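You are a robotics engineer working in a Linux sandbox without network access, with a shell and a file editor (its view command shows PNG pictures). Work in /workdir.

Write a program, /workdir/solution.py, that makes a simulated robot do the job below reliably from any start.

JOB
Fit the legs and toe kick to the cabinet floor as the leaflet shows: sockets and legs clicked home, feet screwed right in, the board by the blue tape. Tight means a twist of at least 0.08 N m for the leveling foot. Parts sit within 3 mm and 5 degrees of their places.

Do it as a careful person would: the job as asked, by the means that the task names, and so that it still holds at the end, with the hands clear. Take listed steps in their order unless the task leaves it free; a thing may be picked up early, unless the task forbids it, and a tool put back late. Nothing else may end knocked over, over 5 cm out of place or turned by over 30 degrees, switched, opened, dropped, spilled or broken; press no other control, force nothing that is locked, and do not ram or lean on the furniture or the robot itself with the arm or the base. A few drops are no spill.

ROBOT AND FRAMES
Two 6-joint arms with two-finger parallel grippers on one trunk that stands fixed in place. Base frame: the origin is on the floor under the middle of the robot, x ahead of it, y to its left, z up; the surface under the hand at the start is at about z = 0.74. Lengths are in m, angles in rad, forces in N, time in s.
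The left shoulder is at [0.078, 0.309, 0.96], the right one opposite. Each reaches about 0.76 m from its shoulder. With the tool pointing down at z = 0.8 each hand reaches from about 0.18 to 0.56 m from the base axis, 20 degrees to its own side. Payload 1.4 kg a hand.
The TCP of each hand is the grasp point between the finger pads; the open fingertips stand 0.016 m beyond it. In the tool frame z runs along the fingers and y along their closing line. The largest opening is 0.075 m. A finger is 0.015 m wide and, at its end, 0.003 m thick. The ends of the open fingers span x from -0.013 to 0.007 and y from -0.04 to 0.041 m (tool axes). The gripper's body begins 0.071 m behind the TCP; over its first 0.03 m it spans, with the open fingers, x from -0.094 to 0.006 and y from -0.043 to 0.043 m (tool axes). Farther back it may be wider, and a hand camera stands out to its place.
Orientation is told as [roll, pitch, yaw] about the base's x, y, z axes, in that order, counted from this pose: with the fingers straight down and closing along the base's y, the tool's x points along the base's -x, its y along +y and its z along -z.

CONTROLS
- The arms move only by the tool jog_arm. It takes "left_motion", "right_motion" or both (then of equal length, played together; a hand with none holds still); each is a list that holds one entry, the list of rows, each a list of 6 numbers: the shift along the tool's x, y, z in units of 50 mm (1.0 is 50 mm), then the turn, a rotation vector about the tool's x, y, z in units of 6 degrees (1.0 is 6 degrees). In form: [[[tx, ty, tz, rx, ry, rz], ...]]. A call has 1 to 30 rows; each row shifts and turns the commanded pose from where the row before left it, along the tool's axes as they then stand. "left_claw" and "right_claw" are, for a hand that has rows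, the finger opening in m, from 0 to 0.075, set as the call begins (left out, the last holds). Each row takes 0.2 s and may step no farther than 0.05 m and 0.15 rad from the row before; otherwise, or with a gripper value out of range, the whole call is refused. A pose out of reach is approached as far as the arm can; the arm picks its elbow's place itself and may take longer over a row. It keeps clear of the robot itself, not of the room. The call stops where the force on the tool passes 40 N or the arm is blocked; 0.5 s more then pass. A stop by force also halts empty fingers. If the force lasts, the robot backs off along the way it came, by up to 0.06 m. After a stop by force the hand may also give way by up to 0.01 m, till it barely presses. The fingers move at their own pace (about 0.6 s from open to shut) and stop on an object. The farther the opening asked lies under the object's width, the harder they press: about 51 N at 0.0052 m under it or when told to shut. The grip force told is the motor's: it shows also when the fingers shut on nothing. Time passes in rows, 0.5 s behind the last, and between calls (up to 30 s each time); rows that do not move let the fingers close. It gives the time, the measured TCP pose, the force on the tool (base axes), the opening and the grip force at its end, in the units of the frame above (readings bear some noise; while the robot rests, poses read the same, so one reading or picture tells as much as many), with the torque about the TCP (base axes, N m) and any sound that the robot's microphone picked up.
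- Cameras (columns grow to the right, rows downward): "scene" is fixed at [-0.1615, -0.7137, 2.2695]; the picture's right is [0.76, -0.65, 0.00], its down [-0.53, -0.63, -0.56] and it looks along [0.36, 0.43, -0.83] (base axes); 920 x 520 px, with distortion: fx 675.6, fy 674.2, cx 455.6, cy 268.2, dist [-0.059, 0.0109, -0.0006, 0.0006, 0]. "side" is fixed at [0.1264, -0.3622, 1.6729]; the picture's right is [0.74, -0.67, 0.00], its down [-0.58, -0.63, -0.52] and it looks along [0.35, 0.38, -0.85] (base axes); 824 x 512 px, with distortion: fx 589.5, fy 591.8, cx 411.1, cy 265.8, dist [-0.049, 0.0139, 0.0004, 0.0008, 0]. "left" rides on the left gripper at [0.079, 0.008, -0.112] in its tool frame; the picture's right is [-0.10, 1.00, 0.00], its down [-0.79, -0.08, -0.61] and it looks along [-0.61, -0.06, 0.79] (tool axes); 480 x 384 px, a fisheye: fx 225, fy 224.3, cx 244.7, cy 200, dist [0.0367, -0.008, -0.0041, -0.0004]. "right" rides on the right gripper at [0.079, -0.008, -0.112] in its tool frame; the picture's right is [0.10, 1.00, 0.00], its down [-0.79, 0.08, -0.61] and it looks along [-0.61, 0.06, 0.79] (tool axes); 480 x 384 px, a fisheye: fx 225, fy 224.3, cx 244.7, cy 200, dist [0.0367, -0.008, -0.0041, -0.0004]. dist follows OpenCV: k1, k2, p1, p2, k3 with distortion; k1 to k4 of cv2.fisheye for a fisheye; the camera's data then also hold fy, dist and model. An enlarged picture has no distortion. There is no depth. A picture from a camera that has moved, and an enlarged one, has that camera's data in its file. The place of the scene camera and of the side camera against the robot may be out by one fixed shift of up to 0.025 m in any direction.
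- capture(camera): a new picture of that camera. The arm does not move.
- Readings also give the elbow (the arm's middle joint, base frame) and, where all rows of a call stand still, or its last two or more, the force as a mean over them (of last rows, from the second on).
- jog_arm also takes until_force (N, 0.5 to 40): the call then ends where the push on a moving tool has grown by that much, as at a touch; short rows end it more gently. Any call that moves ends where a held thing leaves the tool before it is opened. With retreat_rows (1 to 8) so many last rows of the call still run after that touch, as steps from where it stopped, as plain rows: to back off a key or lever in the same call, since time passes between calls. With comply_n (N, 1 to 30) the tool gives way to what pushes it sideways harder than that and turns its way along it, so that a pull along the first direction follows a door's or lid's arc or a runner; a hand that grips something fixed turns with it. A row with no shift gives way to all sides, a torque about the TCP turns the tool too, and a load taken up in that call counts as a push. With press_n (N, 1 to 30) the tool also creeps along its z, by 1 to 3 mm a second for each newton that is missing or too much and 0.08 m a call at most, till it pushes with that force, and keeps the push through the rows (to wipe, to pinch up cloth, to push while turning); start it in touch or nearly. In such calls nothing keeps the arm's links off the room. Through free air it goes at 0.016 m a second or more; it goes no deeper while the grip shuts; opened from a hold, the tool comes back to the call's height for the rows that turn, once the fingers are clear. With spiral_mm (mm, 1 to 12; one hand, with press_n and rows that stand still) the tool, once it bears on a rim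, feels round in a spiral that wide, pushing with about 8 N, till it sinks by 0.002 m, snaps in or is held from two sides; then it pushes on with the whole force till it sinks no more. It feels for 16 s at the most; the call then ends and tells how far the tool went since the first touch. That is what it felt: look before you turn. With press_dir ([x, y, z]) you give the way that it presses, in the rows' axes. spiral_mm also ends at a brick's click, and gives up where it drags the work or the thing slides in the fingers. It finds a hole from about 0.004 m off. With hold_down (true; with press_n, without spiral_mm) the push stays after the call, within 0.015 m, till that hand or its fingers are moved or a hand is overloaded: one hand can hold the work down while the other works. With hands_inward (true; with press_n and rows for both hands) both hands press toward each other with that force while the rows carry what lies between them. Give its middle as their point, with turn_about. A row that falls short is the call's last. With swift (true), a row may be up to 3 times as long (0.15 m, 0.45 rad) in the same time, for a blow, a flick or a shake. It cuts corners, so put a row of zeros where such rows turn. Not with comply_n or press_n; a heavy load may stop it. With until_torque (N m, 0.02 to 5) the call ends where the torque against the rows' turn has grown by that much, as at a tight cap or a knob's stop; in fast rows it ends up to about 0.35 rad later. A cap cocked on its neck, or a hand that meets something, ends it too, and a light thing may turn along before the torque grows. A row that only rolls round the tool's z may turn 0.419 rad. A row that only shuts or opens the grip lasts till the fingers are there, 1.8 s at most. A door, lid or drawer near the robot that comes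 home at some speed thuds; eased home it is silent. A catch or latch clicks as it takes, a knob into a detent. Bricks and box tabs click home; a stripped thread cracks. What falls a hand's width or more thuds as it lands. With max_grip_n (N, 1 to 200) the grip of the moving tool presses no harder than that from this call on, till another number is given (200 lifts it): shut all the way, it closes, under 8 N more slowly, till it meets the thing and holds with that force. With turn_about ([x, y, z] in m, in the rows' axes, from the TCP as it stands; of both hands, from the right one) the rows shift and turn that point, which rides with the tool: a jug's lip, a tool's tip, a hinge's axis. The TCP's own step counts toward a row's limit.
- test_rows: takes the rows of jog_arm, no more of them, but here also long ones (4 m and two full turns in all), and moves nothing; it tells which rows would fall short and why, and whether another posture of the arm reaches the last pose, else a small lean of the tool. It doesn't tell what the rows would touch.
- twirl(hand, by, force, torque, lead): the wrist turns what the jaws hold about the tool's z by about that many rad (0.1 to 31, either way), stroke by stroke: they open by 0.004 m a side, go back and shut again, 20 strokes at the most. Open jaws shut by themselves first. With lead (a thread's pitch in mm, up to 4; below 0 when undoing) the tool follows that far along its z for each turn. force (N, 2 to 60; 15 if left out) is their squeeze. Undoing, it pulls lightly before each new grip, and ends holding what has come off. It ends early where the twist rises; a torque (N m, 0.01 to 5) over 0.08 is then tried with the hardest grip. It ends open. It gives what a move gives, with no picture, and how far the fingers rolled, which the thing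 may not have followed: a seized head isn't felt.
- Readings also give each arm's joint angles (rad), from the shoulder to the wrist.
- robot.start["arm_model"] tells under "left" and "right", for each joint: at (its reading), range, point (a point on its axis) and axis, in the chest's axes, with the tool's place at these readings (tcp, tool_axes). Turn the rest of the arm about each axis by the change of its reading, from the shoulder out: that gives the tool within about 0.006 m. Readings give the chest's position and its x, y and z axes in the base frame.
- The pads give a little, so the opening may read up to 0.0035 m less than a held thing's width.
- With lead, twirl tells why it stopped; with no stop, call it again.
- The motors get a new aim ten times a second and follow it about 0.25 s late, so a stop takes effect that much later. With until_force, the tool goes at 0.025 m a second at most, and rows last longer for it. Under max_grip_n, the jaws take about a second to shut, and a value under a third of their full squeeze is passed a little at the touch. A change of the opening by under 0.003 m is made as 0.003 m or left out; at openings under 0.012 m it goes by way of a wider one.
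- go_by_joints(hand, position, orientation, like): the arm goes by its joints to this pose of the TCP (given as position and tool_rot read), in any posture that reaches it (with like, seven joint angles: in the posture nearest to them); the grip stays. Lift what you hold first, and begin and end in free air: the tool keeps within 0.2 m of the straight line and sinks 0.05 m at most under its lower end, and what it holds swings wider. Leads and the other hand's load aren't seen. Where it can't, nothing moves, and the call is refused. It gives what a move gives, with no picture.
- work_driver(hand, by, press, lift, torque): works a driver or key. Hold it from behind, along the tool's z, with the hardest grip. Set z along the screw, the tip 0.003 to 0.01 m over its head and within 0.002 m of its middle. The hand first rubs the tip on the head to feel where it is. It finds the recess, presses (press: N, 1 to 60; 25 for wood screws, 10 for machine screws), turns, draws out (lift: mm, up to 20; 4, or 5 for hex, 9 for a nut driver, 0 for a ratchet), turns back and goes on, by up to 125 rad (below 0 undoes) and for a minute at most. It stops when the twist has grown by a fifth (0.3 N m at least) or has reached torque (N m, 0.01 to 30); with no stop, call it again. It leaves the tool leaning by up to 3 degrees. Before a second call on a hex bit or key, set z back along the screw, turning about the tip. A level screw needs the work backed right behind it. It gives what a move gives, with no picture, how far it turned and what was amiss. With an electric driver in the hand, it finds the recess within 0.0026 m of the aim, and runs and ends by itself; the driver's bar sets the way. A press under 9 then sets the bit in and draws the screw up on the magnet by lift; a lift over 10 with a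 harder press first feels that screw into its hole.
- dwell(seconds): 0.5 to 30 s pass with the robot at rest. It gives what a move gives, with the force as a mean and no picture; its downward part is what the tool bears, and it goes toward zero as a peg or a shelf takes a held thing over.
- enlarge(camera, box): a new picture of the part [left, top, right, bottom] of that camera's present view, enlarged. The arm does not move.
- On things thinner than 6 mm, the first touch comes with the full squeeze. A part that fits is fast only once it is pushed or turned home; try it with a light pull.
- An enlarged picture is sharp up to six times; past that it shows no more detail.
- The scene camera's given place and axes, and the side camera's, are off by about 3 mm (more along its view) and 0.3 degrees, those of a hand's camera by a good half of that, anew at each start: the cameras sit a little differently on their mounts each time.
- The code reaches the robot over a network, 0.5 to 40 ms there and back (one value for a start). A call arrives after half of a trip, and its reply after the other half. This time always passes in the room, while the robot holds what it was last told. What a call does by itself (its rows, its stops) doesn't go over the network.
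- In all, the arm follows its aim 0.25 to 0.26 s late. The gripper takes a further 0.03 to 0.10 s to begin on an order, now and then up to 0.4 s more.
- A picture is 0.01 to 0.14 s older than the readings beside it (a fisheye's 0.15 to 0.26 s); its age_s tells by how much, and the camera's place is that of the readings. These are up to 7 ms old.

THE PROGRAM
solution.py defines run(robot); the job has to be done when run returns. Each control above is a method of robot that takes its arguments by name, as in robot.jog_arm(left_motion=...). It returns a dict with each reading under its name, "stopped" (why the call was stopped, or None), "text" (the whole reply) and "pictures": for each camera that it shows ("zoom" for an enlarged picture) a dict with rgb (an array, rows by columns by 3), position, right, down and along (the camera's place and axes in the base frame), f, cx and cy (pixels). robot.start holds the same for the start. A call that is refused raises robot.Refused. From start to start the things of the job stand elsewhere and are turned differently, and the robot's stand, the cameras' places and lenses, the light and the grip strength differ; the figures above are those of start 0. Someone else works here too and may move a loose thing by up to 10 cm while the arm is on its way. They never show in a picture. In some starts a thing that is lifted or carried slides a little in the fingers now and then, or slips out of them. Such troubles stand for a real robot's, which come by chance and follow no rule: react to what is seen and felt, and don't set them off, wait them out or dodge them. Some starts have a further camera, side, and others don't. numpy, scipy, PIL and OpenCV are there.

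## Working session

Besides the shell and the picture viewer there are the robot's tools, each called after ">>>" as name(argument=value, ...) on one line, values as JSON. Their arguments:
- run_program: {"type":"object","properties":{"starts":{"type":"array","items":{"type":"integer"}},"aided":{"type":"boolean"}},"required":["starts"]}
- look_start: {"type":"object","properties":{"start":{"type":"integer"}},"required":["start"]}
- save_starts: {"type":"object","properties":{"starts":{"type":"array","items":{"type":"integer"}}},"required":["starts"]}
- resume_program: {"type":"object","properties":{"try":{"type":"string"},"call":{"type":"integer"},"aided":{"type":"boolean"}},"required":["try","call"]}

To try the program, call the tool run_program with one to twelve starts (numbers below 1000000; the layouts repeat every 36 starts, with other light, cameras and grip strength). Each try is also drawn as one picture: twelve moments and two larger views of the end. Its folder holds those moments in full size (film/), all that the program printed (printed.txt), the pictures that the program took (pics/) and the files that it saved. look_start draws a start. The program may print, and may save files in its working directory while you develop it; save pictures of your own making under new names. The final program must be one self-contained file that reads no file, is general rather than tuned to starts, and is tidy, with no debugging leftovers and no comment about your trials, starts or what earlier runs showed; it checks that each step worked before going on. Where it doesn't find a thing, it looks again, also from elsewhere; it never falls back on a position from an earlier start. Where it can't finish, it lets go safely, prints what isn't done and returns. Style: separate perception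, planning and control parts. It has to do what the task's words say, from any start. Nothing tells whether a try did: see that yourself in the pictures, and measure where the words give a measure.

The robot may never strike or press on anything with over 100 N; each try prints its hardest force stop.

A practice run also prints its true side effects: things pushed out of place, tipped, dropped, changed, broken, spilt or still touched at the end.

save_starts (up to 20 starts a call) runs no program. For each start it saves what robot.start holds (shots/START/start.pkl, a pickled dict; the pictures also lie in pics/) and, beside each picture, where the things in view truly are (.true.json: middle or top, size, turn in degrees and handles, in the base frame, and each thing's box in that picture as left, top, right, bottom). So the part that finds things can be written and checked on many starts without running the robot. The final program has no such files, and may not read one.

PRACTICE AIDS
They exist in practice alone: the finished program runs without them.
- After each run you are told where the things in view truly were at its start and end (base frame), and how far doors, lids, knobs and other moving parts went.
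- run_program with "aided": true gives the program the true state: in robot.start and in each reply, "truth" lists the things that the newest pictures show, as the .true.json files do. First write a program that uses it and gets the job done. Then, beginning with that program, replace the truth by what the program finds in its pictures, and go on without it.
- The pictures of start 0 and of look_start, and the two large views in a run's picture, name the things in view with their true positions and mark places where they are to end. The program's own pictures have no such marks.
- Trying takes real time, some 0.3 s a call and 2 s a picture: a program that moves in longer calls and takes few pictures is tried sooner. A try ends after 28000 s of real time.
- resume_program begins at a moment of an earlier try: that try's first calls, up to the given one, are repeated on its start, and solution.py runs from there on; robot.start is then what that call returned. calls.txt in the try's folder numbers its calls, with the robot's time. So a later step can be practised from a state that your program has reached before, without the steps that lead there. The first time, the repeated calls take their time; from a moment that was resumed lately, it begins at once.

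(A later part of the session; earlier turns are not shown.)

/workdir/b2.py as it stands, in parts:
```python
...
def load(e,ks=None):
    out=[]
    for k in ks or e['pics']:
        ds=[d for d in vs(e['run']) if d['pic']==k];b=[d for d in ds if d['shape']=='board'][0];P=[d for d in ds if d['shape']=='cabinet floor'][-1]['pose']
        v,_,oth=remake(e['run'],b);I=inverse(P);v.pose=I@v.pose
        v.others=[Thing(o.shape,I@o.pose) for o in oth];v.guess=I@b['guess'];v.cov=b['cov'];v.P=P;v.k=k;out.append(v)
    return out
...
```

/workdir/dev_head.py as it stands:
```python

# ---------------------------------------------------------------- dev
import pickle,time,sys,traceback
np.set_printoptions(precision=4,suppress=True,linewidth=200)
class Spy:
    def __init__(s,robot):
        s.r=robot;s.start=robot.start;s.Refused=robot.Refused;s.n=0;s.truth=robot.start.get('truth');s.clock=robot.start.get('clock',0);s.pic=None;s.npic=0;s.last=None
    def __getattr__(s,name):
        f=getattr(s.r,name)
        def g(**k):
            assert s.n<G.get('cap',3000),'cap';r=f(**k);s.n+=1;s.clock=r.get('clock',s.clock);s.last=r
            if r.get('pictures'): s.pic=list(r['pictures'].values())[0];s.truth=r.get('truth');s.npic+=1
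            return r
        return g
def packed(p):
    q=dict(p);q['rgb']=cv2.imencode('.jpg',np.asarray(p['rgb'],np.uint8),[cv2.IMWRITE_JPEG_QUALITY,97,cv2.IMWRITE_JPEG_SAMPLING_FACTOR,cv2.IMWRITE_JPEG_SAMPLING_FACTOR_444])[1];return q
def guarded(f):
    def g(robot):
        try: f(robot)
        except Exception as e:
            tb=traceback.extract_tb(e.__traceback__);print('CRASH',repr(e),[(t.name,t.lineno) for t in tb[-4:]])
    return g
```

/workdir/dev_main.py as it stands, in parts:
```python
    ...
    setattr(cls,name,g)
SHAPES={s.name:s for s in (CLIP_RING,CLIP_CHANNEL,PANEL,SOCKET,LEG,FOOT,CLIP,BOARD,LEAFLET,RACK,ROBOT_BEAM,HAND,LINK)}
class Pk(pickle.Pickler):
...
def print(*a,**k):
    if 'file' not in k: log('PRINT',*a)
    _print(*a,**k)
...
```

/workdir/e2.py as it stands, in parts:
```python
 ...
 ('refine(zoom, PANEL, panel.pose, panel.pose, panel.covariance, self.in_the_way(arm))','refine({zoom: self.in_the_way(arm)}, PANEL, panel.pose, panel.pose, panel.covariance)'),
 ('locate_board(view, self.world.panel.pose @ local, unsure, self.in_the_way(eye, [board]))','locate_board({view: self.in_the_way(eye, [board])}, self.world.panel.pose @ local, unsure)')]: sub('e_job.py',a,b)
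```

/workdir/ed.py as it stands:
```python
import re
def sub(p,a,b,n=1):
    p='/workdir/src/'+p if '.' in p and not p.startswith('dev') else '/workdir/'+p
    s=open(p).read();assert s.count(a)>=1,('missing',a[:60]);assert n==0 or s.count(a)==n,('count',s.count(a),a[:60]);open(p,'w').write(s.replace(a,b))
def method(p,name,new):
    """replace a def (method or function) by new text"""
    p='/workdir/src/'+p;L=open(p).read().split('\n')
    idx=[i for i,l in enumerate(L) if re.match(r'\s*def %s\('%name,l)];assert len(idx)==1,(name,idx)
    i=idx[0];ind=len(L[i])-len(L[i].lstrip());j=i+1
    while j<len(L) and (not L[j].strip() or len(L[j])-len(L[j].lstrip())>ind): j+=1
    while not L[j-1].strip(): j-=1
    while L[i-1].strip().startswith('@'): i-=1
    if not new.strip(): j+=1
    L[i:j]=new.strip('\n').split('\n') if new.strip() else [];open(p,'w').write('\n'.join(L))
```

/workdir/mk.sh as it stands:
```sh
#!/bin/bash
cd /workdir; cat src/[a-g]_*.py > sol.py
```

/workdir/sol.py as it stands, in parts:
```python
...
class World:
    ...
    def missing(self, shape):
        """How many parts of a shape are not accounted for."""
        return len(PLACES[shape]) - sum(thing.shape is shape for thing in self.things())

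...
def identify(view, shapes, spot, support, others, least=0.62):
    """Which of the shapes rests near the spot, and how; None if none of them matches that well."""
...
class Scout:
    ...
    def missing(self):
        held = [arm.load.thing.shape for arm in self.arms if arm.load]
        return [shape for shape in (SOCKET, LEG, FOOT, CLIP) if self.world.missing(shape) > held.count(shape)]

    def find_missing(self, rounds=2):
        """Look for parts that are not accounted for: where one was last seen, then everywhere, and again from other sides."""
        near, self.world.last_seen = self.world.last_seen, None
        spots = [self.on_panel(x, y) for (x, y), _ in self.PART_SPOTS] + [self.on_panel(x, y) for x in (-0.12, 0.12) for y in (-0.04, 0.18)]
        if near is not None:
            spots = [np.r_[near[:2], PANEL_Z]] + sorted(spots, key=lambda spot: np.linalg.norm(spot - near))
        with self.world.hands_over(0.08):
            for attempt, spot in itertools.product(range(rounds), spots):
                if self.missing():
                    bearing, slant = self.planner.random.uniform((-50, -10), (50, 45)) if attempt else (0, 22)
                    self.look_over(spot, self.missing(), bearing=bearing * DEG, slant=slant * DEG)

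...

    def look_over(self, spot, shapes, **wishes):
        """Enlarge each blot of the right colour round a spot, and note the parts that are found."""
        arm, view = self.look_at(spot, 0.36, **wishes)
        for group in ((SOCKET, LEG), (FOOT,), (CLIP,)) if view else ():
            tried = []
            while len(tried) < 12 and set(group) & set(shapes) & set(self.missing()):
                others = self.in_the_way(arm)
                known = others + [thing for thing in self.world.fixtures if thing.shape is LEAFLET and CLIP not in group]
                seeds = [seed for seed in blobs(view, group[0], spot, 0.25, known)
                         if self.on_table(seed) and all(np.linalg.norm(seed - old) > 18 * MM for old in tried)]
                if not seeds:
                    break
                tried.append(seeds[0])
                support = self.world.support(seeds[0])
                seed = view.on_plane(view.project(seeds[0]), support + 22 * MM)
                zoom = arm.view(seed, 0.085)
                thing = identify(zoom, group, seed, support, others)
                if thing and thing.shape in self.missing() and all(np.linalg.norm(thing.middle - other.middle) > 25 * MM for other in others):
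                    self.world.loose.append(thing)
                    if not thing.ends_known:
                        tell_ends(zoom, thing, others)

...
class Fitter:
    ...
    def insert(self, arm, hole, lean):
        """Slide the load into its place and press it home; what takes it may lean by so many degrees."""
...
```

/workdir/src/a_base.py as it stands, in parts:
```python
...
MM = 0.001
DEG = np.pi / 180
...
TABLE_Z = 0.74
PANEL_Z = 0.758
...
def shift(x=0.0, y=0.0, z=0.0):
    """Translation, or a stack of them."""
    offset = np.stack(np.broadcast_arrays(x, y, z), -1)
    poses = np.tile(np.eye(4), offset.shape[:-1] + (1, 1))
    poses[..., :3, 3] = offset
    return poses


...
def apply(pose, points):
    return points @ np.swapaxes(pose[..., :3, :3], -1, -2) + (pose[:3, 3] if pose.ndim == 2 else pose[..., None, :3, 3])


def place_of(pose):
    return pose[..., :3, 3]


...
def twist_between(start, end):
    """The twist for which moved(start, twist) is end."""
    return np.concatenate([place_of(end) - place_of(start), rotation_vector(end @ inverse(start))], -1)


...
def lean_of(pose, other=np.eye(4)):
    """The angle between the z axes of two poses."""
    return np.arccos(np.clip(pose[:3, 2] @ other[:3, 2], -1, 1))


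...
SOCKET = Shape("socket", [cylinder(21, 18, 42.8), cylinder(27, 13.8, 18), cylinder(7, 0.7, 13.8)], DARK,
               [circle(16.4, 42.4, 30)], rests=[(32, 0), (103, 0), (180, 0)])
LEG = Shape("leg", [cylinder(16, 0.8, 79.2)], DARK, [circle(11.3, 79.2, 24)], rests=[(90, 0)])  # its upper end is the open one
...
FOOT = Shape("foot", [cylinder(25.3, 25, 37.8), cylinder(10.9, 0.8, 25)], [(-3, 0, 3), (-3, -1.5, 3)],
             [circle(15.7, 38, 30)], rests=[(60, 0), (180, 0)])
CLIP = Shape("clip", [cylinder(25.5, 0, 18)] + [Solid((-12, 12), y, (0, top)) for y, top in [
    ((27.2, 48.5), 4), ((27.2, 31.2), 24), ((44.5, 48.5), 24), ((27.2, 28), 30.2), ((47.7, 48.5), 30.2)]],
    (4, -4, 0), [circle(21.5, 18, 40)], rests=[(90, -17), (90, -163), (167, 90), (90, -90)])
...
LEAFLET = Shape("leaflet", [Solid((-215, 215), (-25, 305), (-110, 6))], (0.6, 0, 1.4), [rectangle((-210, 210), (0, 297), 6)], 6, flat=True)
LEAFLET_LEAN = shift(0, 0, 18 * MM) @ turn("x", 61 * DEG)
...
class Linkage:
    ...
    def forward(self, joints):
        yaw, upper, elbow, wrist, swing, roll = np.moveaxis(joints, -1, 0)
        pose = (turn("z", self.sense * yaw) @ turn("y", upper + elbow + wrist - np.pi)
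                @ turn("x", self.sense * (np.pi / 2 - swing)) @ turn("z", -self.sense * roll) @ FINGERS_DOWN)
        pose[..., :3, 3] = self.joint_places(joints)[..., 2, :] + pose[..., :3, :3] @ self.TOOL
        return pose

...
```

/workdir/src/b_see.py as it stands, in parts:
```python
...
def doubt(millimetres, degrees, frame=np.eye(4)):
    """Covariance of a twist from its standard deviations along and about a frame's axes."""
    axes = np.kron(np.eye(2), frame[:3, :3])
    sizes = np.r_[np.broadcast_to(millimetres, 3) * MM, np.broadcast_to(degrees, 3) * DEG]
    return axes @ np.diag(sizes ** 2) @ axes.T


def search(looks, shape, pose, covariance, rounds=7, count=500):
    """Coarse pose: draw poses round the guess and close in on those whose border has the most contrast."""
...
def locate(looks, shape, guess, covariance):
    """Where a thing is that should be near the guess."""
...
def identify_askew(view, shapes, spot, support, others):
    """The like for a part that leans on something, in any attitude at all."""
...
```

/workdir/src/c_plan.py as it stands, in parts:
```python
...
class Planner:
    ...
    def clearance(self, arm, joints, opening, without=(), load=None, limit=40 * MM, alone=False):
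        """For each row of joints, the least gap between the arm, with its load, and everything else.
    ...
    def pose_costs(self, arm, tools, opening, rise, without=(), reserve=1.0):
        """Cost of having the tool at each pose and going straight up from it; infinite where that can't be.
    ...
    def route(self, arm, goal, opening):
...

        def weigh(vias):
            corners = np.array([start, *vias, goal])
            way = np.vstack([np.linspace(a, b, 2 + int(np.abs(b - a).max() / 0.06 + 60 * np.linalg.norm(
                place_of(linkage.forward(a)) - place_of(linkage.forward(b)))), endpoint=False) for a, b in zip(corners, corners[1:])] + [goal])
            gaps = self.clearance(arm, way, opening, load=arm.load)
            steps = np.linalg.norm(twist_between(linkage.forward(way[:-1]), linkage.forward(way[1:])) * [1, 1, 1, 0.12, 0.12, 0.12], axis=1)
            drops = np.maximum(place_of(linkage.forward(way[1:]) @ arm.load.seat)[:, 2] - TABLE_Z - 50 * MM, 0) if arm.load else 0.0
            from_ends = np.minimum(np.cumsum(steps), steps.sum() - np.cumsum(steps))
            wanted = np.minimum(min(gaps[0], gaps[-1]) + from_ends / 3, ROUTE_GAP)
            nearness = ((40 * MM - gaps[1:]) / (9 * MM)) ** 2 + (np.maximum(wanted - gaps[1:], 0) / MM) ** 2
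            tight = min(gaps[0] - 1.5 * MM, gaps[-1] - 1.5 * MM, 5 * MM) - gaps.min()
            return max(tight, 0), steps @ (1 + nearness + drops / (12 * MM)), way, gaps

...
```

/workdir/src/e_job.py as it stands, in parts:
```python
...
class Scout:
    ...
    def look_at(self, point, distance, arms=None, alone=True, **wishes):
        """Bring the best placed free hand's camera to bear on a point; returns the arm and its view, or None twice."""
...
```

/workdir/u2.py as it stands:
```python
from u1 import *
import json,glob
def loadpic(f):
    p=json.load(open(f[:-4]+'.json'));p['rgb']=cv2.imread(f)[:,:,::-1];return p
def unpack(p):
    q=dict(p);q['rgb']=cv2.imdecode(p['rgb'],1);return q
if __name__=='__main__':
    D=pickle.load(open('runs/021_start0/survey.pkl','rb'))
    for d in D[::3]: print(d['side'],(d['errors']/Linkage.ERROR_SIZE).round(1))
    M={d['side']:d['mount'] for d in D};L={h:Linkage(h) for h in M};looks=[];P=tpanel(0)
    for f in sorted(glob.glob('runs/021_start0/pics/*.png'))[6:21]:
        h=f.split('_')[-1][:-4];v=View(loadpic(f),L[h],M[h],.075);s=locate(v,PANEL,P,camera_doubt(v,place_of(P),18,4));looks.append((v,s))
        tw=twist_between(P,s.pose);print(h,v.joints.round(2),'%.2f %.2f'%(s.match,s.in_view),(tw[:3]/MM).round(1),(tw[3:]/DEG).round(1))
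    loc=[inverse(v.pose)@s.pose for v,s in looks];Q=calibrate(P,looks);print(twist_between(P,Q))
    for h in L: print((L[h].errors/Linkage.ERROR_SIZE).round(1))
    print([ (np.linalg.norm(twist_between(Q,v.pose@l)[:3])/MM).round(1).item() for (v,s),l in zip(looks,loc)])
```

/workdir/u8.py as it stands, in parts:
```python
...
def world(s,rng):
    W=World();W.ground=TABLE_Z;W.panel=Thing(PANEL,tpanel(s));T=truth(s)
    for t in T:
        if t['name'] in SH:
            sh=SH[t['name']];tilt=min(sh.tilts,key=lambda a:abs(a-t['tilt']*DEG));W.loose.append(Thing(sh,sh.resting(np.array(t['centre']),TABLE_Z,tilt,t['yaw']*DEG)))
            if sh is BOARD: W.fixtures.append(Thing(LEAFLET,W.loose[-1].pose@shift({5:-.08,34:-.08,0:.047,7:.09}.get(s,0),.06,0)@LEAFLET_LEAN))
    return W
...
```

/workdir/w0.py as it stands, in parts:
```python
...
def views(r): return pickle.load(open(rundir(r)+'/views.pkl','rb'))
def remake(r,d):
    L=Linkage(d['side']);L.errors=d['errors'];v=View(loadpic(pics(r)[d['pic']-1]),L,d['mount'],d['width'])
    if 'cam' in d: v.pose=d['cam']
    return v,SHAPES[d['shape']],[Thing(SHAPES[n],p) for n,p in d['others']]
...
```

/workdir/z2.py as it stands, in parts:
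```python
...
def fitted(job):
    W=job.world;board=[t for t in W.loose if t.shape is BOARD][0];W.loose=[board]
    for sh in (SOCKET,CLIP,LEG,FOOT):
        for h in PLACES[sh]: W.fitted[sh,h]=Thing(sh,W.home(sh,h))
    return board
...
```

```bash
cd /workdir; cat > h10.py <<'EOF'
from w0 import *
import time,random
random.seed(0);out=[]
for r in ('058_start125','058_start95','058_start172','058_start115','058_start71'):
    V=[d for d in views(r) if d['shape'] in('leg','foot','clip','socket') and lean_of(d['pose'])>.3 and place_of(d['pose'])[2]<.80]
    seen=set()
    for d in V:
        key=(d['shape'],round(lean_of(d['pose'])*2))
        if key in seen: continue
        seen.add(key);v,sh,o=remake(r,d);mid=apply(d['pose'],sh.middle);t=time.time()
        sup=PANEL_Z if apply(d['pose'],sh.corners)[:,2].min()>.75 else TABLE_Z
        th=identify_askew(v,(SOCKET,LEG) if sh in(SOCKET,LEG) else (sh,),mid+[.005,-.004,0],sup,o)
        print(r[9:],d['pic'],sh.name,'%.0f'%(lean_of(d['pose'])/DEG),th and (th.shape.name,((th.middle-mid)/MM).round(1),round(lean_of(th.pose,d['pose'])/DEG)),'%.0fs'%(time.time()-t),flush=True)
EOF
OMP_NUM_THREADS=1 timeout 560 python h10.py
```

```text
125 150 leg 89 ('leg', array([-0.4, -0.6,  0.6]), 0) 5s
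95 89 socket 32 ('socket', array([ 0.1,  0. , -0.1]), 0) 5s
95 161 leg 89 ('leg', array([-0.1,  0.1,  0.1]), 180) 5s
172 152 leg 90 ('leg', array([-0.6,  0.1,  0.4]), 0) 4s
172 251 leg 103 ('leg', array([-0.5,  8.1, -4.6]), 168) 3s
115 180 leg 89 ('leg', array([ 0.8, -0.1,  0.8]), 1) 5s
71 143 leg 89 ('leg', array([ 2.6, -2.4, -3. ]), 177) 6s
```

```bash
cd /workdir; python - <<'EOF'
import sys;sys.path.insert(0,'/workdir')
from ed import *
sub('e_job.py','self.look_over(spot, self.missing(), bearing=bearing * DEG, slant=slant * DEG)','self.look_over(spot, self.missing(), attempt > 0, bearing=bearing * DEG, slant=slant * DEG)')
sub('e_job.py','''    def look_over(self, spot, shapes, **wishes):
        """Enlarge each blot of the right colour round a spot, and note the parts that are found."""''','''    def look_over(self, spot, shapes, askew=False, **wishes):
        """Enlarge each blot of the right colour round a spot, and note the parts that are found; with askew, leaning ones too."""''')
sub('e_job.py','''                thing = identify(zoom, group, seed, support, others)
''','''                thing = identify(zoom, group, seed, support, others)
                if askew and not thing:
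                    thing = identify_askew(zoom, set(group) & set(self.missing()), seed, support, others)
''')
EOF
./mk.sh; awk '{l=length($0); if(l>140)a++; else if(l>130)b++; else if(l>120)c++} END{print a,b,c,NR}' sol.py; python - <<'EOF'
import re,ast
s=open('/workdir/sol.py').read();t=ast.parse(s)
names=set()
for n in ast.walk(t):
    if isinstance(n,(ast.FunctionDef,ast.ClassDef)): names.add(n.name)
for n in t.body:
    if isinstance(n,ast.Assign):
        for x in ast.walk(n.targets[0]):
            if isinstance(x,ast.Name): names.add(x.id)
print([n for n in names if len(re.findall(r'\b%s\b'%n,s))<2])
EOF
python -m pyflakes sol.py 2>&1 | head; awk 'length($0)>140{print FILENAME":"FNR": "$0}' src/*.py
```

```text
8 39 97 2893
[]
python3.13: No module named pyflakes
src/b_see.py:350:         trials = [(*search({view: others}, shape, guess, aim_doubt + doubt((spread, spread, 1), (1.5, 1.5, 18)), count=300 + 600 // count), guess)
src/c_plan.py:355:         for arm, along, spin, pitch in itertools.product(self.arms, np.arange(-120, 121, 30) * MM, (0, np.pi), np.arange(-20, 61, 10) * DEG):
src/c_plan.py:424:         costs = (self.pose_costs(arm, home @ shift(0, -5 * MM, -6 * MM) @ tools, 0.0, 20 * MM) + (side / (15 * DEG)) ** 2 + 0.3 * heading ** 2
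src/c_plan.py:467:                 place_of(linkage.forward(a)) - place_of(linkage.forward(b)))), endpoint=False) for a, b in zip(corners, corners[1:])] + [goal])
src/e_job.py:11:     PART_SPOTS = [((-0.33, -0.04), (SOCKET, LEG)), ((-0.33, 0.18), (SOCKET, LEG)), ((0.35, -0.04), (FOOT, CLIP)), ((0.35, 0.18), (FOOT, CLIP))]
src/e_job.py:167:             best = max((locate({view: [board]}, LEAFLET, frame @ shift(x, 0.06, 0) @ LEAFLET_LEAN, unsure) for x in np.arange(-0.16, 0.17, 0.04)),
src/e_job.py:234:                 if thing and thing.shape in self.missing() and all(np.linalg.norm(thing.middle - other.middle) > 25 * MM for other in others):
src/e_job.py:343:             arm = shape and (FOOT, hole) not in self.world.fitted and self.look_at(self.world.fitted[shape, hole].middle, 0.3, slant=45 * DEG)[0]
```

```bash
cd /workdir; python - <<'EOF'
import sys;sys.path.insert(0,'/workdir')
from ed import *
sub('b_see.py','''        trials = [(*search({view: others}, shape, guess, aim_doubt + doubt((spread, spread, 1), (1.5, 1.5, 18)), count=300 + 600 // count), guess)
                  for guess in guesses for spread in ((12, 4) if count == 1 else (12,))]
''','''        doubts = [aim_doubt + doubt((spread, spread, 1), (1.5, 1.5, 18)) for spread in ((12, 4) if count == 1 else (12,))]
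        trials = [(*search({view: others}, shape, guess, unsure, count=300 + 600 // count), guess)
                  for guess, unsure in itertools.product(guesses, doubts)]
''')
sub('c_plan.py','''        for arm, along, spin, pitch in itertools.product(self.arms, np.arange(-120, 121, 30) * MM, (0, np.pi), np.arange(-20, 61, 10) * DEG):
''','''        holds = itertools.product(self.arms, np.arange(-120, 121, 30) * MM, (0, np.pi), np.arange(-20, 61, 10) * DEG)
        for arm, along, spin, pitch in holds:
''')
sub('c_plan.py','''        costs = (self.pose_costs(arm, home @ shift(0, -5 * MM, -6 * MM) @ tools, 0.0, 20 * MM) + (side / (15 * DEG)) ** 2 + 0.3 * heading ** 2
                 + self.pose_costs(arm, home @ shift(0, 3 * MM, -2 * MM) @ tools, 0.0, 0.0, touched))
''','''        costs = (self.pose_costs(arm, home @ shift(0, -5 * MM, -6 * MM) @ tools, 0.0, 20 * MM)
                 + self.pose_costs(arm, home @ shift(0, 3 * MM, -2 * MM) @ tools, 0.0, 0.0, touched)
                 + (side / (15 * DEG)) ** 2 + 0.3 * heading ** 2)
''')
sub('c_plan.py','''        def weigh(vias):
            corners = np.array([start, *vias, goal])
            way = np.vstack([np.linspace(a, b, 2 + int(np.abs(b - a).max() / 0.06 + 60 * np.linalg.norm(
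                place_of(linkage.forward(a)) - place_of(linkage.forward(b)))), endpoint=False) for a, b in zip(corners, corners[1:])] + [goal])
            gaps = self.clearance(arm, way, opening, load=arm.load)
            steps = np.linalg.norm(twist_between(linkage.forward(way[:-1]), linkage.forward(way[1:])) * [1, 1, 1, 0.12, 0.12, 0.12], axis=1)
            drops = np.maximum(place_of(linkage.forward(way[1:]) @ arm.load.seat)[:, 2] - TABLE_Z - 50 * MM, 0) if arm.load else 0.0
''','''        def stretch(first, last):
            length = np.linalg.norm(place_of(linkage.forward(first)) - place_of(linkage.forward(last)))
            return np.linspace(first, last, 2 + int(np.abs(last - first).max() / 0.06 + 60 * length), endpoint=False)

        def weigh(vias):
            """By how much a way is too tight, its cost, its joint angles and its gaps. A load is carried low, in case it falls."""
            way = np.vstack([*map(stretch, [start, *vias], [*vias, goal]), goal])
            tools, gaps = linkage.forward(way), self.clearance(arm, way, opening, load=arm.load)
            steps = np.linalg.norm(twist_between(tools[:-1], tools[1:]) * [1, 1, 1, 0.12, 0.12, 0.12], axis=1)
            drops = np.maximum(place_of(tools[1:] @ arm.load.seat)[:, 2] - TABLE_Z - 50 * MM, 0) if arm.load else 0.0
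''')
sub('e_job.py','''    PART_SPOTS = [((-0.33, -0.04), (SOCKET, LEG)), ((-0.33, 0.18), (SOCKET, LEG)), ((0.35, -0.04), (FOOT, CLIP)), ((0.35, 0.18), (FOOT, CLIP))]
''','''    PART_SPOTS = [((x, y), shapes) for x, shapes in ((-0.33, (SOCKET, LEG)), (0.35, (FOOT, CLIP))) for y in (-0.04, 0.18)]
''')
sub('e_job.py','''            best = max((locate({view: [board]}, LEAFLET, frame @ shift(x, 0.06, 0) @ LEAFLET_LEAN, unsure) for x in np.arange(-0.16, 0.17, 0.04)),
''','''            guesses = frame @ shift(np.arange(-0.16, 0.17, 0.04), 0.06, 0) @ LEAFLET_LEAN
            best = max((locate({view: [board]}, LEAFLET, guess, unsure) for guess in guesses),
''')
sub('e_job.py','''                if thing and thing.shape in self.missing() and all(np.linalg.norm(thing.middle - other.middle) > 25 * MM for other in others):
''','''                new = thing and all(np.linalg.norm(thing.middle - other.middle) > 25 * MM for other in others)
                if new and thing.shape in self.missing():
''')
sub('e_job.py','''            arm = shape and (FOOT, hole) not in self.world.fitted and self.look_at(self.world.fitted[shape, hole].middle, 0.3, slant=45 * DEG)[0]
            if arm:
''','''            if shape is None or (FOOT, hole) in self.world.fitted:
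                continue
            if arm := self.look_at(self.world.fitted[shape, hole].middle, 0.3, slant=45 * DEG)[0]:
''')
EOF
./mk.sh; sed -i 's/for s in (CLIP_RING,CLIP_CHANNEL,/for s in (FITTED_CLIP,CLIP_RING,CLIP_CHANNEL,/' dev_main.py w0.py; (python mock.py "[3]" > m0.txt &  python mock.py "[24]" > m1.txt; wait); cat m0.txt m1.txt; cp -r src src_bak16; ./dv.sh dev_1.py; grep -n "cap" dev_1.py dev_head.py | cut -c1-120
```

```text
3 fit 15 n591 t1287 Bl x0 p20 sk2 ln0 Bsqlr 96s
24 fit 15 n651 t1434 RAKE-footr48/55 Bl x-31 p20 sk14 ln1 Pulll20/15 Bdraw Bl x0 p20 sk4 ln0 Bsqlr 121s
dev_head.py:11:            assert s.n<G.get('cap',3000),'cap';r=f(**k);s.n+=1;s.clock=r.get('clock',s.clock);s.last=r
```

```bash
cd /workdir && ls -la solution.py sol.py && head -30 dev_1.py && cat dv.sh && ls runs | tail -5
```

```text
-rw-r--r-- 1 agent agent 160938 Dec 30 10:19 sol.py
-rw-r--r-- 1 agent agent 173230 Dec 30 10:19 solution.py
@guarded
def run(robot):
    job=setup(robot)
    try:
        if job.persist(job.prepare):
            for t in job.world.loose: log(brief(t),t.ends_known)
            log('panel',mm(place_of(job.world.panel.pose)),'%.1f'%(yaw_of(job.world.panel.pose)/DEG))
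            G['verbose']=1;checkpoint(job,'room')
            if job.persist(job.make_room): job.work()
        if not job.persist(job.withdraw): job.give_up()
        job.report()
    finally: finish(job)
#!/bin/bash
cd /workdir; ./mk.sh; cat sol.py dev_head.py dev_main.py $1 > solution.py; python -c "import solution"
058_start95
059_start55
060_start55
061_start55
062_start55
```

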